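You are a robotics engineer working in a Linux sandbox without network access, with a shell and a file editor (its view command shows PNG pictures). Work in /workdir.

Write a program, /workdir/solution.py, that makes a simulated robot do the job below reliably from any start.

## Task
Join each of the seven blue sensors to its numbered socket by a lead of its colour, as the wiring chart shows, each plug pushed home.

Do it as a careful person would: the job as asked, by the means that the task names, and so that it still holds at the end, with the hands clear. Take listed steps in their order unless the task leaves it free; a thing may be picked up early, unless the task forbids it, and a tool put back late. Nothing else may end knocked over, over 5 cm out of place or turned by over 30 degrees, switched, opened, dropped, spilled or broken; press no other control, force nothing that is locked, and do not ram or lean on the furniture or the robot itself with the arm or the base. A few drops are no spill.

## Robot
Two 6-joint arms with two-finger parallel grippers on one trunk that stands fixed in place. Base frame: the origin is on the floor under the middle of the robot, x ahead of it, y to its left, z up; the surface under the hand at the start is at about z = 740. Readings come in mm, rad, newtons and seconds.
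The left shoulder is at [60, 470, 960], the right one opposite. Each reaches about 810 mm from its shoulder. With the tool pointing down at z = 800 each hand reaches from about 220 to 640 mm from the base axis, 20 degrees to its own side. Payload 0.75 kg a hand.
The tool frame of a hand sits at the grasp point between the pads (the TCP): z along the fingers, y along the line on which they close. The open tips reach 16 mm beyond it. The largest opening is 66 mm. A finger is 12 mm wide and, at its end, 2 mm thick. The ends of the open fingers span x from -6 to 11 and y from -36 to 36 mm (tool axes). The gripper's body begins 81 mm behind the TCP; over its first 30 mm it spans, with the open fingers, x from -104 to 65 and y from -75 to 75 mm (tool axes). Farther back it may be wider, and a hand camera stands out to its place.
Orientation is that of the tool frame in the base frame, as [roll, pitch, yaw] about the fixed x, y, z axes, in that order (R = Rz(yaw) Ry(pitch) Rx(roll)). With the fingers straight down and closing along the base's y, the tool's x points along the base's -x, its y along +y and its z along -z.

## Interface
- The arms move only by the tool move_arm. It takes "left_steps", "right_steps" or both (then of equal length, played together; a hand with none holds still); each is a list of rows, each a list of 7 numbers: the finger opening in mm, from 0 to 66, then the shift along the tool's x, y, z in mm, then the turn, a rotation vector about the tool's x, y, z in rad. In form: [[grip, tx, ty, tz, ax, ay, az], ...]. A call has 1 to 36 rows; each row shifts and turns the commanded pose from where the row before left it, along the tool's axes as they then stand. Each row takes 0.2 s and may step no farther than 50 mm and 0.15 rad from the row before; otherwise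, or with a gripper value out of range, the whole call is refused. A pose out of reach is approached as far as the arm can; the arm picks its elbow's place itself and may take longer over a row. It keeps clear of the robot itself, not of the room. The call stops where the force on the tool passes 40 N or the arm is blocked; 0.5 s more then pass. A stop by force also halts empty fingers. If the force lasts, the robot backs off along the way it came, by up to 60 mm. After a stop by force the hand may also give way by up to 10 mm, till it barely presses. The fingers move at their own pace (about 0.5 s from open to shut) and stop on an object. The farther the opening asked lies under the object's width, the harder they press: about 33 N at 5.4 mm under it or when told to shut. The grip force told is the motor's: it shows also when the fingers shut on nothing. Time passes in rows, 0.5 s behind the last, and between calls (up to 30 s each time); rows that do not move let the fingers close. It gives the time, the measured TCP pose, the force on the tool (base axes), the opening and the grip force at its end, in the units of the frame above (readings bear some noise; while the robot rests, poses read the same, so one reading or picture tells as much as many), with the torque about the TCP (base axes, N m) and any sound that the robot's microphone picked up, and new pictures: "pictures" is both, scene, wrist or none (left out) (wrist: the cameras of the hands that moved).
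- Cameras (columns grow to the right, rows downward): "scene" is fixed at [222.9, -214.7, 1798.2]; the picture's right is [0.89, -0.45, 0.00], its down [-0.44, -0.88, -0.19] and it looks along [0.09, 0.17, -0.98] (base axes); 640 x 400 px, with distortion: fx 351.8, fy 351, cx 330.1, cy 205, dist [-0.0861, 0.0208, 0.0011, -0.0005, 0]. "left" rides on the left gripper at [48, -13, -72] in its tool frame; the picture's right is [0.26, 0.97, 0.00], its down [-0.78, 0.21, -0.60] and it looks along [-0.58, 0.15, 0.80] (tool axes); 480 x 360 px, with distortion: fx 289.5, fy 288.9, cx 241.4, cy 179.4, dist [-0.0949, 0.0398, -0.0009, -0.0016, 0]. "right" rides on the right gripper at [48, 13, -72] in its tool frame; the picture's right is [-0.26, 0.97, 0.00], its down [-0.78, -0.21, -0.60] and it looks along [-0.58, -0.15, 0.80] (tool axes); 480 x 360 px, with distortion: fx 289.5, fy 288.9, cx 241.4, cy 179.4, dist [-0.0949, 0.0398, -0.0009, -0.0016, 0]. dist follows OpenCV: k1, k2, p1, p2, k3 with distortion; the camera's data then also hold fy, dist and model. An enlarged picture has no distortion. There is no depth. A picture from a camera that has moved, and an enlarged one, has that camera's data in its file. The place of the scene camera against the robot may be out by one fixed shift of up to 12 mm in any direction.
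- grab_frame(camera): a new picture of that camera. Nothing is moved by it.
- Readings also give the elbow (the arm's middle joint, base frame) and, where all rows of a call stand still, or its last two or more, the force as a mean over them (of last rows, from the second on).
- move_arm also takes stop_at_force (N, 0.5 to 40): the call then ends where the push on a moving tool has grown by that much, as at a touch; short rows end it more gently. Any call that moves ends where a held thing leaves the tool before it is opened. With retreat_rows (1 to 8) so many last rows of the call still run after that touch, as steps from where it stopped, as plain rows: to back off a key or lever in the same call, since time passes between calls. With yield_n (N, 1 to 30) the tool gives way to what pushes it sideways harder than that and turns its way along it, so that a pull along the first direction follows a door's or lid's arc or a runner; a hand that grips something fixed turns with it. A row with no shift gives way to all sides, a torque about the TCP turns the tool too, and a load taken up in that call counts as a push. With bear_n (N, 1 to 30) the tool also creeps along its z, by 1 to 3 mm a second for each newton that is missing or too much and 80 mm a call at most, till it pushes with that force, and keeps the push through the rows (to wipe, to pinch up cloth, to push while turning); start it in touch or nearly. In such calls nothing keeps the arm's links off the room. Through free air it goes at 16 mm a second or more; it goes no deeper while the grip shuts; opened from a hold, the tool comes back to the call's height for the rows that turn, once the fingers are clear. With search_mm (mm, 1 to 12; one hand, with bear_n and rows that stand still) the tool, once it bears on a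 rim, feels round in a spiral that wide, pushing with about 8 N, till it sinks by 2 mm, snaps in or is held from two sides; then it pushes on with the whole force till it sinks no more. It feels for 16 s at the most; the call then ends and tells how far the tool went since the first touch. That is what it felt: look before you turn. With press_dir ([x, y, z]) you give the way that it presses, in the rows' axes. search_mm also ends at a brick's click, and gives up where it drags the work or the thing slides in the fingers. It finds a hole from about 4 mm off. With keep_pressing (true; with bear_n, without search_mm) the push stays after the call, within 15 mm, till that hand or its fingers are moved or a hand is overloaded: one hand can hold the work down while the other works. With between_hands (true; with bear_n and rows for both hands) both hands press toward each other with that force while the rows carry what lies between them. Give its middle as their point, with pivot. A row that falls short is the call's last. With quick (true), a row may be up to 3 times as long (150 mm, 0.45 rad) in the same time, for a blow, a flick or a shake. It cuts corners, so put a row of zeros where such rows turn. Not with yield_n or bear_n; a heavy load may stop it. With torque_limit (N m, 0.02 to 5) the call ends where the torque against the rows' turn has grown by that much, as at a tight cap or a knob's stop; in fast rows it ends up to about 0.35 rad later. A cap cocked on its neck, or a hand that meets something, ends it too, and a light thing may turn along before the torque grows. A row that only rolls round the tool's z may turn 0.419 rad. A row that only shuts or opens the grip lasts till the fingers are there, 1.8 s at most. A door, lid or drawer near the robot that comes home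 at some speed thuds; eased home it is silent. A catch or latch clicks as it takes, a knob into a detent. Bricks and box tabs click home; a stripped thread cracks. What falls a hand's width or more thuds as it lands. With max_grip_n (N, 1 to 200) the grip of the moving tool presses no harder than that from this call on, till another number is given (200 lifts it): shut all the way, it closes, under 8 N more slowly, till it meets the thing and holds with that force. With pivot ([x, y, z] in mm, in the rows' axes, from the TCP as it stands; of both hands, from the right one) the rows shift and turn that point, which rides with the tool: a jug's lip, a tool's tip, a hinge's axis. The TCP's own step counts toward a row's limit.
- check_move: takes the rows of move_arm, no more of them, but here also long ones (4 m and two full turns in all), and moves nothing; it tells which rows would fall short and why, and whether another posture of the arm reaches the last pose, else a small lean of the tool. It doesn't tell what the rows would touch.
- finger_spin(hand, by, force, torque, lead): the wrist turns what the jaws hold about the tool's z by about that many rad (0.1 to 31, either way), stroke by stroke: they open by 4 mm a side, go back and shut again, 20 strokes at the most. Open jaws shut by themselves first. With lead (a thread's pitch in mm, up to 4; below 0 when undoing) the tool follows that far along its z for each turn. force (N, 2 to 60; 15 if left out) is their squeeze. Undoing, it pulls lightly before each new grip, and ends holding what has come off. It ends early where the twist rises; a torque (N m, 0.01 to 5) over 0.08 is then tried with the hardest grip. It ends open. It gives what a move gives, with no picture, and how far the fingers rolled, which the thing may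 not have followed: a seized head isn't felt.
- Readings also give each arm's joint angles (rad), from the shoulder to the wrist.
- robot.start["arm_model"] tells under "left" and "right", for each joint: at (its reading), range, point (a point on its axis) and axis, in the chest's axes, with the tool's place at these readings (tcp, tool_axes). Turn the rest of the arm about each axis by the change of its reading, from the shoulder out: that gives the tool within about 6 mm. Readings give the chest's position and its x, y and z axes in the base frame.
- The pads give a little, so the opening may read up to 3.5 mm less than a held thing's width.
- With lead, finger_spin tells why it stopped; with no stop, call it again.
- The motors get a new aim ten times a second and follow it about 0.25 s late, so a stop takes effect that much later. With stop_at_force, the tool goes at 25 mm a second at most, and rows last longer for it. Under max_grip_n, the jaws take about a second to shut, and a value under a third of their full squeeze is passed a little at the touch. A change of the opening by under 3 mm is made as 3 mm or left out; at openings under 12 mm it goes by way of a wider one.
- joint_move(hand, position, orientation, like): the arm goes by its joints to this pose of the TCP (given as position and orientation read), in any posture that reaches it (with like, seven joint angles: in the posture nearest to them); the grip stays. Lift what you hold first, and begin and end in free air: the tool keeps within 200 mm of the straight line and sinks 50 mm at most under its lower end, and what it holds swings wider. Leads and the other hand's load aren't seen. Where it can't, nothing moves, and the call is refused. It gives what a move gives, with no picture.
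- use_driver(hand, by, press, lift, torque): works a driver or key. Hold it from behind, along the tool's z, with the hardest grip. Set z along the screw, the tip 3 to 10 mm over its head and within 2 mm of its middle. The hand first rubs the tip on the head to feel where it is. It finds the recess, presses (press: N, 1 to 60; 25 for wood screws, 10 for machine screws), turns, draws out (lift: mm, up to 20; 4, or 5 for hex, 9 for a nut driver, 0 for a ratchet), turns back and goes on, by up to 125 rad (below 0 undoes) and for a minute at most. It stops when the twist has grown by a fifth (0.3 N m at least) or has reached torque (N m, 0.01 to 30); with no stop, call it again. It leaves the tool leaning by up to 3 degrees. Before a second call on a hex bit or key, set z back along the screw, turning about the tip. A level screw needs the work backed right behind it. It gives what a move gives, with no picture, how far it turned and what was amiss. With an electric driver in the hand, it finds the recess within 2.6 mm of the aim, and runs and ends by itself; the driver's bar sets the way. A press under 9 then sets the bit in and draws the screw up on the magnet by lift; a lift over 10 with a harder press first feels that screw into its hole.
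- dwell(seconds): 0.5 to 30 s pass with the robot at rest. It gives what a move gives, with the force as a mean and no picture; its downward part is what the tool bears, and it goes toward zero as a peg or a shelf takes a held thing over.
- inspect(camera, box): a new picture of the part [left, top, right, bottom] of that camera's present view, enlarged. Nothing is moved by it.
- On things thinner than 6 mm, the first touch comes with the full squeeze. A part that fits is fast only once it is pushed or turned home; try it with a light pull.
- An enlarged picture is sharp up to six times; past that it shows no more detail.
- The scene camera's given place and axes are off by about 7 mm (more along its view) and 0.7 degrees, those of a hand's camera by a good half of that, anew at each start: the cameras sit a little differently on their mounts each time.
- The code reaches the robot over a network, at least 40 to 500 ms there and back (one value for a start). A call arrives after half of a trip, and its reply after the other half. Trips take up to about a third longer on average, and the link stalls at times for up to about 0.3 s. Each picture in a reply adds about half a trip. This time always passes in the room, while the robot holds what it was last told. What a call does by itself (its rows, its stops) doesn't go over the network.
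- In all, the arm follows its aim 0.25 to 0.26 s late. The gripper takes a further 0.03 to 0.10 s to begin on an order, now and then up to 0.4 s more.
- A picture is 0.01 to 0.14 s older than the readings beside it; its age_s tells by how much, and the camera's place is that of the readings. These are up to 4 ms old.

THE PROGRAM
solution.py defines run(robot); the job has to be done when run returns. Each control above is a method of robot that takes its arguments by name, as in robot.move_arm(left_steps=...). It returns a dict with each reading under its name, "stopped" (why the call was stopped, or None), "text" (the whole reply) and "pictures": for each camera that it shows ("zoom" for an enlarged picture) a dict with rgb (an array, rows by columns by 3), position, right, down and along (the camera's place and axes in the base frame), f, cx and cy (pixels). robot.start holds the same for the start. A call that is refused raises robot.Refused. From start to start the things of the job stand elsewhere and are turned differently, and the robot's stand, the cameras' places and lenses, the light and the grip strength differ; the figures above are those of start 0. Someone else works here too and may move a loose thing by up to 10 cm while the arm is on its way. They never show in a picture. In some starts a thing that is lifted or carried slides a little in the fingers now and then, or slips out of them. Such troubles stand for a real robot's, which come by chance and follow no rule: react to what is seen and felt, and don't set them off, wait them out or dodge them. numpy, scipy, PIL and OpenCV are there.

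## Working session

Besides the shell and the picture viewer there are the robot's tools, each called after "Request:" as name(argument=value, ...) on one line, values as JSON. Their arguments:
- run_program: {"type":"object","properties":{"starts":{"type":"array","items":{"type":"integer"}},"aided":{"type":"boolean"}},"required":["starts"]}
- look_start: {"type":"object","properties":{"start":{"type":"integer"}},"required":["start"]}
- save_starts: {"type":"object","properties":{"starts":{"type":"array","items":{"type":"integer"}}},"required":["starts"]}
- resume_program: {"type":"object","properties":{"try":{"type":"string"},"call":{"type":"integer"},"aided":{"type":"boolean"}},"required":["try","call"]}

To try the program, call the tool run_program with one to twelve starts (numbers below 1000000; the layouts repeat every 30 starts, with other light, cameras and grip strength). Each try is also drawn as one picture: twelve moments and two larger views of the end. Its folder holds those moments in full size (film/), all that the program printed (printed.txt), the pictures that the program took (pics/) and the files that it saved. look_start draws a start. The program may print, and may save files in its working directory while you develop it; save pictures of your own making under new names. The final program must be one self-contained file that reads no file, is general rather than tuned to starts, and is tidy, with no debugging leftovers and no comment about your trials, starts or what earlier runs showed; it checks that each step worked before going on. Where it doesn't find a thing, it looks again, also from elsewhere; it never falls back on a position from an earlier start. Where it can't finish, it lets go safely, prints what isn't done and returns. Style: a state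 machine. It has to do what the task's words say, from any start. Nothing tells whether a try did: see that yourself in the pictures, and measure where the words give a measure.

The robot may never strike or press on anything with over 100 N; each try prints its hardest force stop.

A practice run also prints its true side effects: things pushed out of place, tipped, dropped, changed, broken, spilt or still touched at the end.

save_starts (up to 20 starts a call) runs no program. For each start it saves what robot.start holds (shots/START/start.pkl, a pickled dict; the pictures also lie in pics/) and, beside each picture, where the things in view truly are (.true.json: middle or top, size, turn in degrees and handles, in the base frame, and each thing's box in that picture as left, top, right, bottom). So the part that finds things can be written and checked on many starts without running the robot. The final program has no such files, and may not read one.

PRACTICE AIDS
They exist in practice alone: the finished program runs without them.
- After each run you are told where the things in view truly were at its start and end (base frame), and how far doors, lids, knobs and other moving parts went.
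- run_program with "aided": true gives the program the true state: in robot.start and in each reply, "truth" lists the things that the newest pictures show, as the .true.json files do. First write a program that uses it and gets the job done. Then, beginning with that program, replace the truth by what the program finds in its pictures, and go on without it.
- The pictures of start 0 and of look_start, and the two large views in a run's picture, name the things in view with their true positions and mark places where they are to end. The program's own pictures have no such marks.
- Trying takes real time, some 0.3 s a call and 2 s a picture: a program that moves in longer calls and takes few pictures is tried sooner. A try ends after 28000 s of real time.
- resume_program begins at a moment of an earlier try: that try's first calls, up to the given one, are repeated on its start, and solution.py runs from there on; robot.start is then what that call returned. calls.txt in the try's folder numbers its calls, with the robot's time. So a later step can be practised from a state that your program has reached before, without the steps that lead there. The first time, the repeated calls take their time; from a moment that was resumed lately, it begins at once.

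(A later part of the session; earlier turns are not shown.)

```bash
cd /workdir && sed -n 1,290p src/h_job.py
```

```text
# ---------------------------------------------------------------- grips

class Grip:
    """A way to hold a lead: the place (mm from the plug's tip), whether the tip points to the hand
    camera's side (1) or away from it (-1), and the finger gaps that show it to be held."""

    def __init__(self, place, sign, gaps):
        self.place, self.sign, self.gaps = place, sign, gaps

    def pose(self, plug, toward, angle, depth):
        """The tool pose with the fingers coming along toward, at an angle to the plug's tip."""
        across = unit(toward - (toward @ plug.axis) * plug.axis)
        z = np.sin(angle) * across - np.cos(angle) * plug.axis
        x = -self.sign * (np.sin(angle) * plug.axis + np.cos(angle) * across)
        R = np.stack([x, np.cross(z, x), z], 1)
        return plug.at(self.place) - R @ [2.5, 0, depth], R


BY_PLUG = Grip(31.0, 1, (9.5, 16.5))
BY_CABLE = Grip(66.0, -1, (1.0, 7.0))
TIP_BIAS = 1.5  # a held plug's tip lies this much farther from the hand than its outline suggests
SEATED = 11.0  # how deep the tip goes in


def upright(held, tip, azimuth):
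    """The tool pose, facing an azimuth, that stands a held plug on its tip at a place."""
    R = leaning(azimuth, np.arccos(-held.axis[2]), -np.sign(held.axis[0]))
    axis = np.cross(R @ held.axis, UP)
    R = turn(axis) @ R
    return tip - R @ held.tip, R


def awkwardness(q):
    """A cost for postures with the arm stretched, the wrist straight or a joint near its limit."""
    if q is None:
        return np.inf
    room = np.minimum(q - JOINT_LOW, JOINT_HIGH - q)
    return (10 * max(0.9 - q[2], 0) ** 2 + 40 * max(0.55 - q[4], 0) ** 2
            + 100 * (np.maximum(0.15 - room, 0) ** 2).sum())


class Pick:
    """A way to take a lead from the bench."""

    def __init__(self, arm, grip, plug, angle, skew, tilt):
        self.arm, self.grip, self.plug, self.angle, self.skew, self.tilt = arm, grip, plug, angle, skew, tilt
        self.opening = (30.0 if grip is BY_PLUG else 22.0) + 16 * abs(skew)

    def gripped(self):
        """The plug as the closing fingers will turn it."""
        place = np.r_[self.plug.at(self.grip.place)[:2], self.plug.at(31.0)[2]]
        axis = rot(2, self.skew) @ unit(self.plug.axis * [1, 1, 0])
        return Plug(self.plug.colour, place - self.grip.place * axis, axis)

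    def pose(self):
        plug = self.gripped()
        return self.grip.pose(plug, turn(self.tilt * plug.axis) @ -UP, self.angle, 8.0 if self.grip is BY_PLUG else 10.5)

    def clutter(self, survey):
        """A cost for what else would come between the fingers."""
        (p, R), plug, half = self.pose(), self.plug, self.opening / 2
        middle, ways = p + R @ [2.5, 0, 10], np.stack([unit(R[:, 0] * [1, 1, 0]), R[:, 1]])
        swept = lattice(middle, ways, (10, half + 4), (2, 1))
        beside = abs(np.cross(swept - plug.tip, plug.axis)[:, 2]) > (10 if self.grip is BY_PLUG else 6)
        covered = sum(survey.share(c, swept) * (beside | (c != plug.colour)) for c in COLOURS).mean()
        caught = (abs((survey.strands(plug) - middle[:2]) @ ways[:, :2].T) < [11, half + 1]).all(1).any()
        return 40 * covered + 7 * caught


def best_pick(rig, survey, plug, arm, grip):
    best = np.inf, None
    angles = (55,) if grip is BY_PLUG else (80, 70, 58, 46)
    options = sorted((0.004 * (a - angles[0]) ** 2 + 0.002 * s * s + 0.008 * t * t, a, s, t) for a in angles
                     for s in (0, -15, 15, -30, 30, -42, 42) for t in (0, -14, 14, -24, 24))
    for cost, *turns in options:
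        if cost >= best[0]:
            break
        pick = Pick(arm, grip, plug, *np.multiply(turns, DEGREE))
        p, R = pick.pose()
        q = arm.joints((p, R))
        cost += max(awkwardness(q), awkwardness(arm.joints((p + 45 * UP, R))))
        if cost < best[0] and (room := rig.clearance(arm, q)) > -3:
            cost += 0.1 * max(8 - room, 0) ** 2 + pick.clutter(survey)
            best = min(best, (cost, pick), key=lambda option: option[0])
    return best


# ---------------------------------------------------------------- the job

class Job:
    """A state machine: each state is a method that returns the name of the next one.

    For each lead the main hand gets one plug and the helping hand the cable by the other plug. The
    main hand plugs in at the sensor, takes the other plug over and plugs it into the socket."""

    def __init__(self, robot):
        self.rig = Rig(robot)
        self.wiring, self.done = None, []
        self.sensor = self.main = self.helper = self.keeper = self.pick = None
        self.half_done = False  # the sensor's plug is in, the socket's is not
        self.setbacks, self.tried = [], []

    def run(self, state="find_panel"):
        while state:
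            checkpoint(self, state)  #D
            try:
                state = getattr(self, state)()
            except (Setback, self.rig.robot.Refused) as trouble:
                print(f"{state}: {trouble}")
                setback(self, trouble)  #D
                self.setbacks.append(state)
                state = "recover" if len(self.setbacks) < 12 else "give_up"

    # ---- getting to know the place

    def find_panel(self):
        rig = self.rig
        for arm in rig.arms:
            rig.swing(arm, rig.READY)
            rig.swing(arm, rig.PARKED)
        if panel := spot_panel(rig.picture()):
            panel, pose, count = fit_panel(rig.close_up(None, panel.world([0, 0, SOCKET_TOP]), 190), panel)
            log("panel", panel.p, panel.yaw, count)  #D
            if count > 200:
                rig.panel, (rig.scene.p, rig.scene.R) = panel, pose
                return "calibrate"
        for arm in rig.arms:
            rig.look_at(arm, BENCH_MIDDLE, 15, 0, 450)
            rig.panel = spot_panel(rig.picture(arm))
            rig.park(arm)
            if rig.panel:
                return "calibrate"
        raise Setback("the panel isn't seen")

    def calibrate(self):
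        rig = self.rig
        bench = rig.panel.world(lattice(np.array([0, 0, TABLE]), np.eye(3)[:2], (200, 280), (10, 10)))
        bench = bench[rig.panel.distance(bench) > 60]
        for arm in rig.arms:
            lights = []
            for outlook in ((15, 0, 400), (45, 10, 270), (90, 25, 250), (40, 40, 200), (-15, 30, 220)):
                rig.look_at(arm, rig.panel.world([0, 0, 785]), *outlook)
                if view := rig.sight(arm, 120):
                    pixels = view.project(bench)
                    lights.append(sample(view.rgb, pixels[view.inside(pixels) & (pixels[:, 1] < view.c[1])]))
            rig.park(arm)
            if len(lights) < 3:
                raise Setback(f"the {arm.hand} camera doesn't make out the panel")
            arm.light = np.median(np.vstack(lights), axis=0)
        return "read_chart"

    def read_chart(self):
        rig, panel = self.rig, self.rig.panel
        rig.chart = spot_chart(rig.picture(), panel)
        if rig.chart:
            table = rig.chart.world(lattice(np.array([0, 120]), np.eye(2), (200, 118), (10, 10)))
            labels = panel.world(HOLES[:, None] + lattice(np.array([-22, 0, 0]), np.eye(3)[:2], (9, 22), (9, 5)))
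            self.wiring = read_wiring(rig.chart, rig.cover(table, 3.0), panel, rig.cover(labels.reshape(-1, 3), 6.0))
        for arm in rig.arms:
            if self.wiring:
                break
            rig.look_at(arm, panel.world([0, 0, 785]), 0, 5, 300)
            labels = rig.sight(arm)
            rig.look_at(arm, rig.chart.world([0, 150]) if rig.chart else panel.world([260, 0, 870]), 15, 40, 600)
            rig.chart = spot_chart(rig.picture(arm), panel) or rig.chart
            if rig.chart and labels:
                self.wiring = read_wiring(rig.chart, rig.free_half(arm), panel, [labels])
            rig.park(arm)
        if not self.wiring:
            raise Setback("the chart can't be read")
        log("wiring", "".join(f"{self.wiring[k][0][0]}{self.wiring[k][1] + 1}" for k in range(7)))  #D
        self.setbacks.clear()
        return "choose_lead"

    # ---- choosing the next lead

    def hole_azimuth(self, arm, hole):
        """The cost of pushing a plug into a hole with an arm, and the best direction to come from."""
        held, costs = Plug("", [27, 0, 27], [-0.82, 0, -0.57]), []
        choices = (0, 10, 20, -10, 28) if hole < 7 else (85, 75, 65, 58)
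        for choice in choices:
            azimuth = arm.side * choice * DEGREE
            poses = [upright(held, self.rig.panel.holes[hole] + UP * z, azimuth) for z in (-12, 60)]
            cost = max(awkwardness(arm.joints(pose)) for pose in poses)
            costs.append((cost + 0.002 * (choice - choices[0]) ** 2, azimuth))
        return min(costs)

    def effort(self, arm, sensor):
        return self.hole_azimuth(arm, 7 + sensor)[0] + self.hole_azimuth(arm, self.wiring[sensor][1])[0]

    def next_sensors(self):
        """The sensors that may come next, with their arms and costs. A hand comes at a sensor over its
        empty neighbours, so the row is filled from within outward."""
        left, right = self.rig.arms
        if self.done:
            ends = ((left, min(self.done) - 1), (right, max(self.done) + 1))
            return [(arm, k, 0.0) for arm, k in ends if 0 <= k < 7]
        costs = [[self.effort(arm, k) for k in range(7)] for arm in (left, right)]
        return [(arm, k, sum(costs[0][:k]) + sum(costs[1][k + 1:]) + costs[a][k])
                for a, arm in enumerate((left, right)) for k in range(7)]

    def surveys(self):
        """Plans of the bench: from the scene camera, and then part by part from the hands' cameras."""
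        rig, y = self.rig, self.rig.panel.p[1]
        low, high = np.array([170, y - 540]), np.array([750, y + 540])
        area = lattice(np.r_[(low + high) / 2, PLUG_LEVEL], np.eye(3)[:2], (high - low) / 2 - 15, (15, 15))
        yield Survey(rig.cover(area, 3.0), low, high)
        for arm in rig.arms:
            for x, lean in ((330, -5), (560, 10)):
                rig.look_at(arm, np.array([x, y - arm.side * 260, TABLE]), 0, lean, 430)
                yield Survey(rig.free_half(arm), low, high)
            rig.park(arm)

    def options(self, survey):
        """Ways to go on, each with its cost, main hand, sensor and pick."""
        rig = self.rig
        for plug in survey.plugs:
            sight = np.linspace(plug.at(25.0), survey.p, 60)
            if min(rig.panel.distance(sight).min(), rig.chart.distance(sight).min()) < 3:
                continue
            sensors = [option for option in self.next_sensors() if self.wiring[option[1]][0] == plug.colour]
            for arm, grip in itertools.product(rig.arms if sensors else (), (BY_PLUG, BY_CABLE)):
                cost, pick = best_pick(rig, survey, plug, arm, grip)
                cost += 2 * survey.burden(plug) + 30 * max(0.65 - plug.score, 0)
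                cost += sum(5 if old.grip is grip else 2 for old in self.tried
                            if np.linalg.norm(old.plug.tip - plug.tip) < 20)
                for main, sensor, effort in sensors:
                    yield cost + effort + 3 * ((arm is main) != (grip is BY_PLUG)), main, sensor, pick

    def choose_lead(self):
        rig = self.rig
        for arm in rig.arms:
            rig.park(arm)
        if len(self.done) == 7:
            return None
        best = (np.inf,)
        for survey in self.surveys():
            best = min([best, *self.options(survey)], key=lambda option: option[0])
            keepsurvey(survey, best)  #D
            if best[0] < 10:
                break
        if not np.isfinite(best[0]):
            raise Setback("no lead of the next colour is within reach")
        _, self.main, self.sensor, self.pick = best
        self.helper = rig.other(self.main)
        k = self.pick  #D
        log("CHOSE", self.sensor, self.main.hand, round(best[0], 1), k.arm.hand, k.grip.place, k.plug.colour, k.plug.tip, np.degrees([k.angle, k.skew, k.tilt]))  #D
        return "pick_up"

    # ---- getting a lead into both hands

    def shut_on(self, arm, grip, plug):
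        self.rig.set_fingers(arm, 0)
        arm.grip, arm.held = grip, Plug(plug.colour, plug.tip, plug.axis).seen_from(arm.pose)
        log("shut", arm.hand, arm.gap, arm.held.tip, arm.held.axis)  #D
        self.rig.check_grips()

    def let_go(self, arm, back):
        self.rig.set_fingers(arm, 28)
        arm.grip = arm.held = None
        p, R = arm.reading
        self.rig.go({arm: arm.placed(p - back * R[:, 2])}, 100)

    def measure_held(self, arm):
        """Looks how the plug sits in the fingers. A poor view doesn't overrule a better one."""
        if arm.grip is BY_PLUG:
            plug = self.rig.find_plug(arm, arm.held.carried(arm.pose), (3, 8, 6), 0.3, held=True)
            if plug and plug.score >= min(arm.held.score, 0.65):
                arm.held = plug.seen_from(arm.pose)
            log("held", arm.hand, arm.gap, arm.held.tip, arm.held.axis, plug and round(plug.score, 2) or 0)  #D

    def pick_up(self):
        rig, pick, arm = self.rig, self.pick, self.pick.arm
        rig.park(rig.other(arm))
        self.tried.append(pick)
        arm.opening = pick.opening
        rig.travel(arm, moved(pick.pose(), 45 * UP))
        plug = rig.find_plug(arm, pick.plug, (16, 16, 0), 0.25, lying=True)
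        if plug is None:
            raise Setback("the plug isn't where it lay")
        pick.plug = plug
        pose = pick.pose()
        rig.go({arm: moved(pose, 16 * UP)})
        rig.settle(arm, moved(pose, 16 * UP), (1.5, 3))
        rig.go({arm: pose}, 60)
        rig.settle(arm, pose, (1.2, 0.8), tries=4)
        self.shut_on(arm, pick.grip, pick.gripped())
        rig.go({arm: moved(pose, 70 * UP)}, 100)
```

```bash
cd /workdir && sed -n 291,570p src/h_job.py; cat src/z_dev.py
```

```text
        self.measure_held(arm)
        self.keeper = arm
        return "hang_lead"

    @property
    def front(self):
        """The x of the place in front of the panel where leads pass from hand to hand."""
        return self.rig.panel.holes[3, 0] - 105

    def offer(self, arm):
        """The posture in which an arm lets its lead hang free. The cable leaves the fingers the way
        that it will later run, which keeps the lead from getting twisted."""
        if arm.grip is BY_CABLE:
            x, R = -45, leaning(arm.side * 90 * DEGREE, 95 * DEGREE, -1) @ rot(2, arm.side * 70 * DEGREE)
        else:
            x, R = 50, leaning(arm.side * 60 * DEGREE, 55 * DEGREE) @ rot(2, -arm.side * 90 * DEGREE)
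        return self.rig.reach(arm, (np.array([self.front + x, 0, 1270]), R))

    def hang_lead(self):
        """The keeping hand lifts the lead till it hangs free; the other hand lets go of it."""
        rig, keeper, other = self.rig, self.keeper, self.rig.other(self.keeper)
        offer = self.offer(keeper)
        if other.grip:
            rig.go({arm: arm.placed([self.front, -arm.side * 140, 1060]) for arm in rig.arms}, 100)
            low = upright(other.held, np.array([self.front, -other.side * 30, 900]), other.side * 90 * DEGREE)
            rig.go({keeper: offer, other: low}, 100)
            overview(rig)  #D
            self.let_go(other, 120)
        else:
            x, y, z = keeper.reading[0]
            if z < 1000:
                rig.go({keeper: keeper.placed([np.clip(x, 300, 560), y, 1040], offer)}, 120)
                rig.go({keeper: keeper.placed([np.clip(x, 300, 560), y, 1270], offer)}, 40, smooth=True)
            rig.go({keeper: offer}, 70, smooth=True)
        return "take_hanging"

    def watch(self, arm, guess, reaches):
        """The pose of a hanging plug, when it has stopped swinging."""
        before, misses = None, 0
        for _ in range(14):
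            plug = self.rig.find_plug(arm, guess, np.add(reaches, 10 * misses), 0.4 + 0.1 * misses)
            if plug:  #D
                log("watch", now(), plug.at(31.0), plug.axis, round(plug.score, 2), plug.at(31.0) - self.rig.other(arm).pose[0])  #D
            if plug and before and np.linalg.norm(plug.at(31.0) - before.at(31.0)) < 3:
                return plug
            misses += plug is None
            if misses > 4:
                break
            self.rig.call("dwell", seconds=4.0 if before else 0.5)
            self.rig.check_grips()
            before = plug
        raise Setback("the hanging plug isn't seen at rest")

    def take(self, arm, grip, guess, azimuth, angle, reaches):
        """Takes a plug that hangs near a guess, once it hangs still."""
        rig, toward, angle = self.rig, heading(arm.side * azimuth * DEGREE), angle * DEGREE
        arm.opening = 44.0
        R = grip.pose(Plug(guess.colour, guess.tip, UP), toward, angle, 0)[1]
        sight = R @ unit([-0.36, 0.08 * -arm.side, 1])
        rig.travel(arm, (guess.at(25.0) - sight * (140 + 1.6 * reaches[0]) - R @ arm.mount[0], R))
        plug = self.watch(arm, guess, reaches)
        pose = grip.pose(plug, toward, angle, 5.0)
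        rig.go({arm: moved(pose, -45 * pose[1][:, 2])}, 100)
        plug = self.watch(arm, plug, (10, 8, 15))
        pose = grip.pose(plug, toward, angle, 5.0)
        rig.go({arm: pose}, 80)
        rig.settle(arm, pose, (1.5, 1.5), tries=4)
        self.shut_on(arm, grip, plug)
        self.measure_held(arm)

    def take_hanging(self):
        keeper, arm = self.keeper, self.rig.other(self.keeper)
        top = keeper.held.carried(keeper.pose)
        guess = Plug(top.colour, np.r_[top.at(keeper.grip.place + 50)[:2], keeper.pose[0][2] - CABLE_LENGTH], UP)
        if arm is self.main:
            self.take(arm, BY_PLUG, guess, 35, 57, (55, 35, 50))
        else:
            self.take(arm, BY_CABLE, guess, 90, 80, (55, 35, 50))
        if (keeper is self.main) == (keeper.grip is BY_PLUG):
            return "plug_sensor"
        self.keeper = arm
        return "hang_lead"

    # ---- plugging in

    def aim(self, arm, hole):
        """Where a hole lies for an arm as it now stands."""
        view, place = self.rig.sight(arm), self.rig.panel.holes[hole]
        return arm.camera[0] + arm.camera[1] @ ((place - view.p) @ view.R) if view else place

    def insert(self, arm, hole, azimuth):
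        """Pecks lightly at a hole with the held plug till it enters, and then pushes it home."""
        rig, place, forward_ = self.rig, self.rig.panel.holes[hole], heading(azimuth)
        spots = lattice(np.zeros(3), np.eye(3)[:2], (3.5, 3.5), (0.25, 0.25))
        near = np.linalg.norm(spots[:, None] - spots, axis=2) < 1.2
        chances = 1 / (1 + (spots ** 2).sum(1) / 2) ** 2.5

        def hover(height, back=0.0, speed=100):
            rig.go({arm: upright(arm.held, place + height * UP - back * forward_, azimuth)}, speed)

        def miss():
            return arm.held.carried(arm.pose).tip - place + TIP_BIAS * forward_

        for attempt in range(4):
            hover(130, 15)
            arm.held.score *= 0.8
            self.measure_held(arm)
            if attempt % 2:  # coming in low pushes a cable aside that lies over the hole
                hover(110, 70)
                hover(14, 70)
                hover(14, -4, 50)
            hover(32)
            place = self.aim(arm, hole)
            hover(12, TIP_BIAS, 50)
            told = moved(arm.told, -4 * UP)
            rig.peck(arm, told)
            place = self.aim(arm, hole)
            self.measure_held(arm)
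            told, target, rig.heard = moved(told, -miss() - 4 * UP), np.zeros(3), ""
            for _ in range(5):
                wanted = spots[(near @ chances).argmax()]
                told, target = moved(told, wanted - target), wanted
                rig.peck(arm, told)
                landed = miss()
                log("  peck", hole, target, landed)  #D
                if landed[2] < 2.5 and np.hypot(*landed[:2]) < 3.5:
                    if self.push_home(arm, moved(told, (4 - landed[2]) * UP), lambda: -miss()[2]):
                        log("SEATED", hole, arm.hand, arm.held.colour, miss() @ rot(2, azimuth), arm.q[2])  #D
                        return
                    chances *= 1 - 0.8 * (np.linalg.norm((spots - miss())[:, :2], axis=1) < 1.2)
                told = moved(told, np.r_[0.6 * (target - landed)[:2], -max(landed[2] - 0.5, 0)])
            snap(rig, arm, "fail")  #D
        raise Setback("the plug doesn't go home")

    def push_home(self, arm, touching, depth):
        """Pushes harder and harder while the plug is in the hole, till it snaps. At the told pose
        touching, the plug's tip is level with the hole's rim."""
        rig = self.rig
        for force in (5, 10, 14, 18, 22, 25):
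            if "snap" in rig.heard or (force > 5 and depth() < 1.6):
                break
            rig.press(arm, moved(touching, -min(depth() + 2, 10.5) * UP), -force * UP)
            log("    push", force, round(depth(), 1), rig.heard)  #D
        if depth() > 1.6:
            rig.press(arm, moved(touching, -depth() * UP), 2 * UP)
        return "snap" in rig.heard

    def holding(self, place):
        """The pose in which the helping hand holds the lead by its cable at a place."""
        poses = [(np.array(place, float), leaning(self.helper.side * a * DEGREE, 80 * DEGREE, -1)) for a in (90, 80, 70)]
        return min(poses, key=lambda pose: awkwardness(self.helper.joints(pose)))

    def plug_sensor(self):
        """The helping hand keeps the cable ahead of the other one's fingers."""
        rig, main, helper = self.rig, self.main, self.helper
        hole = 7 + self.sensor
        place, azimuth = rig.panel.holes[hole], self.hole_azimuth(main, hole)[1]
        for ours, theirs, facing in (([-190, -40, 170], [-210, 120, 330], main.side * 60 * DEGREE),
                                     ([-15, -15, 160], [-140, 150, 230], azimuth),
                                     ([0, -15, 130], [-140, 150, 185], azimuth)):
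            ours, theirs = place + np.multiply([ours, theirs], [1, main.side, 1])
            rig.go({main: upright(main.held, ours, facing), helper: self.holding(theirs)}, 100)
        overview(rig)  #D
        self.insert(main, hole, azimuth)
        self.half_done = True
        self.let_go(main, 110)
        rig.go({main: main.placed(main.reading[0] + [-30, -main.side * 50, 100])}, 100)
        return "hand_over"

    def hand_over(self):
        rig, main, helper = self.rig, self.main, self.helper
        top = rig.panel.holes[7 + self.sensor] + 44 * UP
        y = -main.side * np.clip(-main.side * top[1], -60, 150)
        place = np.array([top[0] - 200, y, top[2] + np.sqrt(max(265 ** 2 - 200 ** 2 - (y - top[1]) ** 2, 130 ** 2))])
        waiting = place - 35 * UP - 130 * heading(main.side * 35 * DEGREE)
        rig.travel(main, (waiting, leaning(main.side * 20 * DEGREE, 55 * DEGREE)))
        rig.go({helper: self.holding(place)}, 100)
        self.take(main, BY_PLUG, helper.held.carried(helper.pose), 20, 58, (14, 12, 15))
        return "plug_socket"

    def plug_socket(self):
        rig, main = self.rig, self.main
        if self.helper.grip:
            self.let_go(self.helper, 120)
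        rig.park(self.helper)
        hole = self.wiring[self.sensor][1]
        self.insert(main, hole, self.hole_azimuth(main, hole)[1])
        self.done.append(self.sensor)
        self.half_done, self.setbacks, self.tried = False, [], []
        self.let_go(main, 110)
        rig.go({main: main.placed(main.reading[0] + [-20, 0, 100])}, 100)
        overview(rig)  #D
        return "choose_lead"

    # ---- setbacks

    def recover(self):
        """Goes on from what the hands hold now. A step is tried twice before the lead is begun anew."""
        rig = self.rig
        failed = next((state for state in reversed(self.setbacks) if state != "recover"), None)
        for arm in rig.arms:
            if arm.grip and not arm.holds and (arm.gap < 1 or rig.other(arm).holds or arm.pose[0][2] < 860):
                self.let_go(arm, 40)
            if arm.pose[0][2] < 880:
                rig.go({arm: arm.placed(np.r_[arm.reading[0][:2], 940])}, 60)
            if arm.adrift:
                rig.swing(arm, arm.q)
        if not self.wiring:
            return failed
        holders = [arm for arm in (self.helper, self.main) if arm and arm.grip]
        again = self.setbacks.count(failed) % 2 and all(arm.holds for arm in holders)
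        if self.half_done:
            if holders and again:
                return "plug_socket" if self.main.grip else "hand_over"
            for arm in holders:
                self.let_go(arm, 120)
            return "unplug"
        if not holders:
            return "choose_lead"
        self.keeper = holders[0]
        return "hang_lead" if again or len(holders) == 2 else "lay_down"

    def unplug(self):
        """Takes a lead whose other end has got away by the plug that is in the sensor."""
        rig, main, hole = self.rig, self.main, 7 + self.sensor
        plug = Plug(self.wiring[self.sensor][0], rig.panel.holes[hole] - SEATED * UP, UP)
        pose = BY_PLUG.pose(plug, heading(self.hole_azimuth(main, hole)[1]), 57 * DEGREE, 5.0)
        rig.park(self.helper)
        main.opening = 30.0
        rig.travel(main, moved(pose, 70 * UP - 120 * pose[1][:, 2]))
        rig.go({main: moved(pose, -60 * pose[1][:, 2])}, 100)
        rig.go({main: pose}, 50)
        rig.settle(main, pose, (1.2, 1.2), tries=4)
        self.shut_on(main, BY_PLUG, plug)
        told = main.told
        for force in (10, 15, 20, 25):
            rig.press(main, moved(told, (main.pose[0] - pose[0]) * UP + 3 * UP), force * UP)
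            log("    pull", force, main.pose[0] - pose[0], rig.heard[-20:])  #D
            if main.pose[0][2] > pose[0][2] + SEATED:
                self.half_done, self.keeper = False, main
                rig.go({main: moved(pose, 100 * UP)}, 60)
                self.measure_held(main)
                return "hang_lead"
        self.let_go(main, 110)
        raise Setback("the plug doesn't come out")

    def lay_down(self):
        """Lays the lead out on the bench: where it lay, or else in front of the panel."""
        rig, arm = self.rig, self.keeper
        arm.grip = None
        if arm is self.pick.arm:
            (place, R), behind = self.pick.pose(), 130 * self.pick.gripped().axis
        else:
            place, R = np.array([self.front + 20, -arm.side * 150, TABLE + 15]), leaning(arm.side * 45 * DEGREE, 0)
            behind = np.array([0, arm.side * 150, 0])
        q = rig.reach(arm, (place + 15 * UP, R))
        for height, share, wrist in ((500, 1, None), (330, 1, None), (200, 0.3, q), (70, 0, q), (15, 0, q)):
            rig.go({arm: arm.placed(place + share * behind + height * UP, wrist)}, 70)
        self.let_go(arm, 90)
        return "choose_lead"

    def give_up(self):
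        rig = self.rig
        for arm in rig.arms:
            with contextlib.suppress(Setback, rig.robot.Refused):
                if arm.grip and not self.half_done and not rig.other(arm).grip:
                    self.keeper = arm
                    self.lay_down()
                elif arm.grip:
                    self.let_go(arm, 120)
                rig.park(arm)
        print("Not done: the leads of the sensors", [k + 1 for k in range(7) if k not in self.done], "from the left")


def run(robot):
    Job(robot).run()


import pickle, traceback, time
np.set_printoptions(precision=1,suppress=True,linewidth=200,formatter={'float':lambda v:f'{v:.2f}' if abs(v)<1.5 else f'{v:.1f}'})
LOG=open('log.txt','w'); DEG=np.r_[1,1,1,57.3,57.3,57.3]; G={'n':0,'clock':0,'calls':0}
def log(*a): print(*a,file=LOG,flush=True)
def now(): return f"t{G['clock']:.0f}#{G['calls']}"
def dump(name,view,**kw):
    G['n']+=1; d={k:v for k,v in view.__dict__.items() if k in ('p','R','f','c','dist','size')}; d['rgb']=cv2.imencode('.png',view.rgb)[1]; d.update(kw)
    rig=G['job'].rig; pickle.dump((name,'',d,rig.panel.__dict__ if rig.panel else None),open(f"p{G['n']:03d}_{name}.pkl",'wb'))
def pl(p): return p and (p.colour,p.tip,p.axis,p.score)
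def keep(view,guess,best,light): dump('plug',view,guess=pl(guess),best=pl(best),light=light); log(f"   p{G['n']:03d}")
def keepsight(view,d,ok,arm):
    if G.get('full') or not ok: dump('sight',view,d=d); log(f"   p{G['n']:03d}")
def keepsurvey(S,best):
    k=best[-1] if len(best)>1 else None; log('survey',round(best[0],1),f"s{G['n']+1:03d}",' '.join(f'{p.colour[0]}{p.score:.2f}' for p in S.plugs))
    im=np.clip(S.rgb[:,:,::-1]*(130/np.median(S.rgb)),0,255).astype(np.uint8).copy()
    for p in S.plugs: cv2.circle(im,tuple((p.at(0.)[:2]-S.low).astype(int).tolist()),5,(0,0,255) if k and p is k.plug else (255,0,0),2)
    G['n']+=1; cv2.imwrite(f"s{G['n']:03d}.jpg",im.transpose(1,0,2)[::-1,::-1])
def snap(rig,arm,name):
    if G.get('full') or name=='fail': dump(name,rig.picture(arm),best=pl(arm.held.carried(arm.pose)) if arm.held else None)
def overview(rig,force=False):
    if True: dump('s',rig.close_up(None,rig.panel.world([-50,0,850]),230))
def setback(job,e):
    log('SETBACK',e,'|',*[f'{a.hand[0]} {a.pose[0].round()} {a.gap}' for a in job.rig.arms]); rig=job.rig
    if rig.panel:
        dump('x',rig.picture())
        for a in rig.arms:
            if a.q[0]<2: dump('x',rig.picture(a))
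    log(f"   p{G['n']:03d}")
class Spy:
    def __init__(s,robot): s.r=robot; s.start=robot.start; s.Refused=robot.Refused
    def __getattr__(s,name):
        def f(**kw):
            r=getattr(s.r,name)(**kw); G['calls']+=1; G['clock']=r.get('clock',G['clock'])
            extra=[l for l in r.get('text','').split('\n') if l and not l.startswith(('left','right','chest','clock','stops so','new pic','enlarged','heard: snap'))]
            if name not in ('inspect','grab_frame') and (r['stopped'] or extra): log('NOTE',now(),name,r['stopped'],extra)
            return r
        return f
class Pk(pickle.Pickler):
    def persistent_id(s,o):
        if isinstance(o,Spy): return 'SPY'
        if o is BY_PLUG: return 'BY_PLUG'
        if o is BY_CABLE: return 'BY_CABLE'
        if isinstance(o,type) and globals().get(o.__name__) is o and o.__module__==__name__: return o.__name__
        if isinstance(o,np.ndarray) and o.size>50000: return 'NONE'
class Up(pickle.Unpickler):
    def persistent_load(s,k): return G['spy'] if k=='SPY' else None if k=='NONE' else globals()[k]
def checkpoint(job,state):
    log('==',state,now()); Pk(open(f"c{G['calls']:04d}_{state}.ck",'wb')).dump((job,state,G['n'],G['calls']))
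def run(robot):
    t=time.time(); G['spy']=Spy(robot); G['full']=FULL; state='find_panel'
    if RESUME:
        import io,base64
        job,state,G['n'],G['calls']=Up(io.BytesIO(base64.b64decode(RESUME))).load()
    else: job=Job(G['spy'])
    G['job']=job
    try: job.run(state)
    except Exception as e:
        log(traceback.format_exc()); print('EXC',repr(e))
        for a in job.rig.arms: log(a.hand,a.pose[0],a.q,a.gap); dump('end',job.rig.picture(a))
    overview(job.rig,True); print('done',job.done,now(),round(time.time()-t))
```

```bash
cd /workdir && cat src/c_plug.py src/d_survey.py
```

```text
# ---------------------------------------------------------------- plugs

COLOURS = ("yellow", "orange", "black")
# A plug's outline: (distance from its tip, radius) of tip, nut, body, shoulder and sleeve.
TIP_END, NUT_END, BODY_END, PLUG_END = 10.5, 21.6, 40.4, 51.5
OUTLINE = (((1.5, 3.8), (8.5, 3.8)), ((TIP_END, 7.3), (NUT_END, 7.3)),
           ((23.5, 6.92), (BODY_END, 6.92)), ((BODY_END, 6.92), (44.3, 3.97)),
           ((44.3, 3.97), (PLUG_END, 3.1)))
PLUG_LEVEL = TABLE + 7.2


def ramp(x, low, high):
    return np.clip((x - low) / (high - low), 0, 1).astype(np.float32)


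def colour_maps(rgb, light):
    """How much each pixel looks like each lead colour; light is the bench's colour."""
    r, g, b = np.moveaxis(rgb.astype(np.float32) / np.float32(light), -1, 0)
    warm = ramp((r - b) / (r + 0.12), 0.3, 0.55)
    hue = ramp((g - b) / np.maximum(r - b, 0.02), 0.38, 0.56)
    dark = ramp(np.maximum(np.maximum(r, g), b * 0.9), 0.62, 0.42) * (1 - warm)
    return {"yellow": warm * hue, "orange": warm * (1 - hue), "black": dark}


class Plug:
    """A plug's tip and the unit vector from there to its cable."""

    def __init__(self, colour, tip, axis, score=0.0):
        self.colour, self.tip, self.axis, self.score = colour, np.array(tip, float), unit(axis), score

    def at(self, s):
        return self.tip + np.multiply.outer(s, self.axis)

    def seen_from(self, pose):
        return Plug(self.colour, (self.tip - pose[0]) @ pose[1], self.axis @ pose[1], self.score)

    def carried(self, pose):
        return Plug(self.colour, pose[0] + pose[1] @ self.tip, pose[1] @ self.axis, self.score)


def probes(radius, places, offsets):
    """Points on the side of a plug that faces the eye: along its axis, sideways, to the front."""
    return np.array([[s, t, np.sqrt(max(radius ** 2 - t * t, 0))] for s in places for t in offsets])


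def flanks(places, inner, outer):
    return probes(0, places, (-inner, inner)), probes(0, places, (-outer, outer))


TIP_PROBES = probes(3.8, (2, 4, 6), (-2, 0, 2))
NUT_PROBES = probes(7.3, (13, 16, 19), (-4.5, -1.5, 1.5, 4.5))
BODY_PROBES = np.vstack([probes(6.9, (25, 29, 33, 38), (-4.5, 0, 4.5)), probes(3.6, (45, 49), (0,))])
# Pairs of probes on either side of an edge: round the tip, round the nut and round the body.
EDGE_PROBES = (flanks((2, 5), 2.2, 5.8), (probes(3.8, (2,), (-1.5, 1.5)), probes(0, (-4,), (-1.5, 1.5))),
               (probes(7.3, (19.5,), (-3, 0, 3)), probes(6.9, (24,), (-3, 0, 3))),
               flanks((14, 18), 5.5, 9.5), flanks((27, 37), 5.0, 9.0), flanks((47, 50), 1.6, 6.0))


class PlugFinder:
    """Scores poses of a plug against a picture."""

    def __init__(self, view, light, per_mm, shade=None):
        self.view = view
        rgb = cv2.GaussianBlur(view.rgb, (0, 0), max(0.6, 0.6 * per_mm))
        self.maps = colour_maps(rgb, light if shade is None else shade[..., None] * light)
        self.tones = np.sqrt(rgb.astype(np.float32) / np.float32(light) + 0.03)

    def scores(self, colour, tips, axes, held=False):
        """At most 1. Fingers hide the flanks of a held plug."""
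        side = unit(np.cross(axes, self.view.p - tips))
        frames = np.stack([axes, side, np.cross(side, axes)], 1)

        def look(image, points):
            return sample(image, self.view.project(tips[:, None] + points @ frames))

        edges = [ramp(np.linalg.norm(look(self.tones, a) - look(self.tones, b), axis=2), 0.05, 0.35).mean(1)
                 for a, b in EDGE_PROBES[:4 if held else 6]]
        tip = look(self.maps["black"], TIP_PROBES).mean(1)
        nut = 1 - (0.6 if colour == "black" else 1) * look(self.maps[colour], NUT_PROBES).mean(1)
        body = look(self.maps[colour], BODY_PROBES).mean(1)
        return np.sqrt((0.1 + 0.9 * tip) * nut) * body * np.mean(edges, axis=0)

    def best(self, colour, middles, axes, count=1, held=False):
        """The best plugs, well apart, with their bodies' middles at any of these points and along any
        of these axes."""
        pixels = self.view.project(middles)
        middles = middles[(sample(self.maps[colour], pixels) > 0.3) & self.view.inside(pixels)]
        if not len(middles):
            return []
        scores = np.stack([self.scores(colour, middles - 31.0 * axis, np.tile(axis, (len(middles), 1)), held)
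                           for axis in axes], 1)
        top, plugs = scores.max(1), []
        while len(plugs) < count and top.max() > 0.1:
            k = top.argmax()
            axis = axes[scores[k].argmax()]
            plugs.append(Plug(colour, middles[k] - 31.0 * axis, axis, float(top[k])))
            top[np.linalg.norm(np.cross(middles - middles[k], unit(middles[k] - self.view.p)), axis=1) < 9] = 0
        return plugs


def lattice(middle, directions, reaches, steps):
    """A grid of points about a middle, out to these reaches along these directions."""
    ranges = [np.linspace(-r, r, 2 * int(np.ceil(r / s)) + 1) for r, s in zip(reaches, steps)]
    return middle + np.stack(np.meshgrid(*ranges), -1).reshape(-1, len(ranges)) @ np.array(directions)


def plug_edges(plug, eye):
    """Points on the edges that the plug shows to the eye, with outward directions and parts."""
    a, w = plug.axis, eye - plug.tip
    level = w @ a
    distance = np.linalg.norm(w - level * a)
    front = (w - level * a) / distance
    side = np.cross(a, front)
    points, outward, parts = [], [], []
    for part, ((s0, r0), (s1, r1)) in enumerate(OUTLINE):
        t = np.linspace(0, 1, (7, 7, 11, 4, 6)[part] + 2)[1:-1]
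        s, r, slope = s0 + t * (s1 - s0), r0 + t * (r1 - r0), (r1 - r0) / (s1 - s0)
        cos = np.clip((r + slope * (level - s)) / distance, -0.95, 0.95)
        for sign in (-1, 1):
            radial = cos[:, None] * front + sign * np.sqrt(1 - cos ** 2)[:, None] * side
            points.append(plug.at(s) + r[:, None] * radial)
            outward.append(unit(radial - slope * a))
            parts += [part] * len(t)
    rings = ((0.0, 3.0, 0.7, np.sign(level), 5), (TIP_END, 7.3, 0.45, 1, 7), (NUT_END, 7.3, 0.9, 1, 11))
    for part, (s, r, span, near, count) in enumerate(rings, 5):
        t = np.linspace(-span, span, count)
        points.append(plug.at(s) + r * (near * np.cos(t)[:, None] * front + np.sin(t)[:, None] * side))
        outward.append(np.tile(-a, (count, 1)))
        parts += [part] * count
    return np.vstack(points), np.vstack(outward), np.array(parts)


def edge_offsets(strength, offsets):
    """Sub-sample place and height of each row's strongest peak."""
    k = 1 + strength[:, 1:-1].argmax(1)
    rows = np.arange(len(k))
    a, b, c = strength[rows, k - 1], strength[rows, k], strength[rows, k + 1]
    shift = np.clip(0.5 * (a - c) / np.minimum(a - 2 * b + c, -1e-6), -0.5, 0.5)
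    return offsets[k] + shift * (offsets[1] - offsets[0]), np.where((b >= a) & (b >= c), b, 0)


def fit_plug(view, start, prior, spread, swing):
    """Refines a plug's pose on the picture's edges. The prior pose holds it with these spreads
    (mm, a number or a matrix; rad). The score becomes the share of edge points that fit."""
    image = np.sqrt(cv2.GaussianBlur(view.rgb.astype(np.float32), (0, 0), 0.7) + 4)
    sideways = unit(np.cross(prior.axis, view.p - prior.tip))
    tilts = np.stack([sideways, np.cross(prior.axis, sideways)])
    middle = prior.at(25.0)

    def plug_of(x):
        axis = unit(prior.axis + x[3:] @ tilts)
        return Plug(prior.colour, middle + x[:3] - 25.0 * axis, axis)

    x = np.r_[start.at(25.0) - middle, tilts @ start.axis / (start.axis @ prior.axis)]
    info = np.zeros((5, 5))
    info[:3, :3] = np.linalg.inv(spread if np.ndim(spread) else np.eye(3) * spread ** 2)
    info[3:, 3:] = np.eye(2) / swing ** 2
    per_mm = view.f[0] / np.linalg.norm(middle - view.p)
    steps = np.diag([0.01] * 3 + [3e-4] * 2)
    for reach in (2.5, 2.0, 1.2, 0.8, 0.6):
        points, outward, parts = plug_edges(plug_of(x), view.p)
        pixels = view.project(points)
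        normals = unit(view.project(points + 0.05 * outward) - pixels)
        span = max(reach * per_mm, 2.0)
        offsets = np.arange(-span, span + 0.1, 0.5)
        line = pixels[:, None] + offsets[:, None] * normals[:, None]
        step = sample(image, line + 0.7 * normals[:, None]) - sample(image, line - 0.7 * normals[:, None])
        strength = np.linalg.norm(step, axis=2)
        dark_inside = np.isin(parts, (0, 5)) | (np.isin(parts, (2, 3, 4, 7)) & (prior.colour == "black"))
        strength[dark_inside] = np.maximum(step[dark_inside].sum(2), 0) / 3 ** 0.5
        strength[parts == 6] = np.maximum(-step[parts == 6].sum(2), 0) / 3 ** 0.5
        if prior.colour != "black":
            coloured = np.isin(parts, (2, 3, 4, 7))
            strength[coloured] = np.maximum(step[coloured] @ np.float32([-0.8, 0, 0.8]), 0)
        found, height = edge_offsets(strength * (1 - 0.3 * (offsets / span) ** 2), offsets)
        targets = pixels + found[:, None] * normals
        trust = ramp(height, 0.35, 1.2) * view.inside(pixels, 3) * np.where(parts == 1, 0.3, 1)

        def residual(y):
            return ((view.project(plug_edges(plug_of(y), view.p)[0]) - targets) * normals).sum(1) / per_mm

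        for _ in range(3):
            r = residual(x)
            J = np.stack([(residual(x + s) - r) / s.sum() for s in steps], 1)
            w = trust / (1 + (r / (0.35 * reach)) ** 2) ** 2 / 0.15 ** 2
            x = x - np.linalg.solve(info + J.T @ (J * w[:, None]), info @ x + J.T @ (w * r))
    plug = plug_of(x)
    r = residual(x)
    plug.score = float(((abs(r) < max(0.3, 0.8 / per_mm)) & (trust > 0.1))[parts != 1].mean())
    return plug


# ---------------------------------------------------------------- the leads on the bench

CABLE_LENGTH = 370.0


def stitch(views, points):
    """The colours that a set of pictures shows at these points, and where they show any."""
    margin, colours = np.zeros(points.shape[:-1]), np.zeros(points.shape, np.uint8)
    for view in views:
        pixels = view.project(points)
        inward = np.minimum(pixels, view.size - 1 - pixels).min(-1)
        better = inward > margin
        if better.any():
            colours[better], margin[better] = sample(view.rgb, pixels[better]), inward[better]
    return colours, margin > 0


class Survey:
    """A plan of the bench at 1 px/mm (columns along x, rows along y) from pictures taken at one
    place, and the plugs that lie on it. It serves as a view itself."""

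    def __init__(self, views, low, high):
        self.p, self.low = views[0].p, np.array(low, float)
        x, y = np.meshgrid(np.arange(low[0], high[0]), np.arange(low[1], high[1]))
        points = np.dstack([x, y, np.full(x.shape, PLUG_LEVEL)])
        self.rgb, self.seen = stitch(views, points)
        self.size = np.array(x.shape[::-1])
        light = np.median(self.rgb[self.seen], axis=0)
        self.rgb[~self.seen] = light
        shade = cv2.medianBlur(cv2.cvtColor(self.rgb, cv2.COLOR_RGB2GRAY), 61).astype(np.float32) + 1
        self.finder = PlugFinder(self, light, 1.0, shade / np.median(shade[self.seen]))
        self.plugs = self.find_plugs(points)

    inside = View.inside

    def project(self, points):
        d = np.asarray(points) - self.p
        return self.p[:2] - self.low + d[..., :2] * (PLUG_LEVEL - self.p[2]) / d[..., 2:]

    def share(self, colour, points):
        return sample(self.finder.maps[colour], points[..., :2] - self.low)

    def find_plugs(self, points):
        found, axes = [], [heading(a) for a in np.arange(36) * np.pi / 18]
        for colour in COLOURS:
            solid = cv2.blur(self.finder.maps[colour], (9, 9))[::3, ::3] > 0.7
            for rough in self.finder.best(colour, points[::3, ::3][solid], axes, 30):
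                near = lattice(rough.at(31.0), np.eye(3)[:2], (4, 4), (1, 1))
                found += self.finder.best(colour, near, [rot(2, a) @ rough.axis for a in np.linspace(-0.2, 0.2, 7)])
        plugs = []
        for plug in sorted(found, key=lambda p: -p.score):
            if plug.score < 0.33 or any(np.linalg.norm(plug.at(25.0) - p.at(25.0)) < 13 for p in plugs):
                continue
            plug.cable = self.trace(plug)
            across = unit(np.gradient(plug.cable, axis=0))[:, ::-1] * [7, -7]
            beside = np.minimum(*(self.share(plug.colour, plug.cable + s * across) for s in (-1, 1)))
            if (self.share(plug.colour, plug.cable) - beside)[:30].mean() > 1.15 - plug.score:
                plugs.append(plug)
        return plugs

    def burden(self, plug):
        """At how many places other leads lie across a plug's lead."""
        onward = unit(plug.cable[-1] - plug.cable[-3])
        way = np.vstack([plug.at(np.arange(0.0, PLUG_END, 5))[:, :2], plug.cable,
                         plug.cable[-1] + np.outer(np.arange(5, 50, 5), onward)])
        way = ndimage.zoom(way, (5, 1), order=1)
        covered = np.zeros(len(way), bool)
        for other in self.plugs:
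            if other.colour != plug.colour:
                near = np.linalg.norm(way[:, None] - other.cable, axis=2).min(1) < 4
                shown = self.share(other.colour, way) > 0.6
                shown[np.r_[:12, -12:0]] &= other.colour != "black"
                covered |= near & shown
        return ndimage.label(ndimage.binary_closing(covered, np.ones(5)))[1]

    def strands(self, plug):
        """Points along all plugs and cables but this plug and the start of its cable."""
        ways = [np.vstack([other.at(np.arange(0.0, PLUG_END, 5))[:, :2], other.cable[:50]])
                for other in self.plugs if other is not plug and other.score > 0.5]
        return np.vstack(ways + [plug.cable[14:]])

    def trace(self, plug):
        """Points 5 mm apart along the cable that leaves a plug (a beam search on its colour)."""
        ridge = self.finder.maps[plug.colour]
        ridge = cv2.GaussianBlur(ridge, (0, 0), 1.0) - 0.5 * cv2.blur(ridge, (11, 11))
        paths = plug.at(PLUG_END)[None, None, :2]
        angles, scores = np.array([np.arctan2(plug.axis[1], plug.axis[0])]), np.zeros(1)
        bends = np.linspace(-0.5, 0.5, 11)
        for _ in range(int(CABLE_LENGTH / 5)):
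            new = (angles[:, None] + bends).ravel()
            before = np.repeat(np.arange(len(angles)), len(bends))
            ends = paths[before, -1] + 5 * np.stack([np.cos(new), np.sin(new)], 1)
            gain = np.minimum(sample(ridge, ends - self.low), 0.5) - 2.0 * np.tile(bends, len(angles)) ** 2
            if paths.shape[1] > 8:
                gain -= 0.5 * (np.linalg.norm(paths[before, :-6] - ends[:, None], axis=2).min(1) < 3)
            order = np.argsort(-(scores[before] + gain))
            cells = np.c_[np.round(ends / 1.5), np.round(new / 0.15)][order]
            keep = order[np.sort(np.unique(cells, axis=0, return_index=True)[1])[:120]]
            paths = np.concatenate([paths[before[keep]], ends[keep, None]], 1)
            angles, scores = new[keep], (scores[before] + gain)[keep]
        return paths[0]
```

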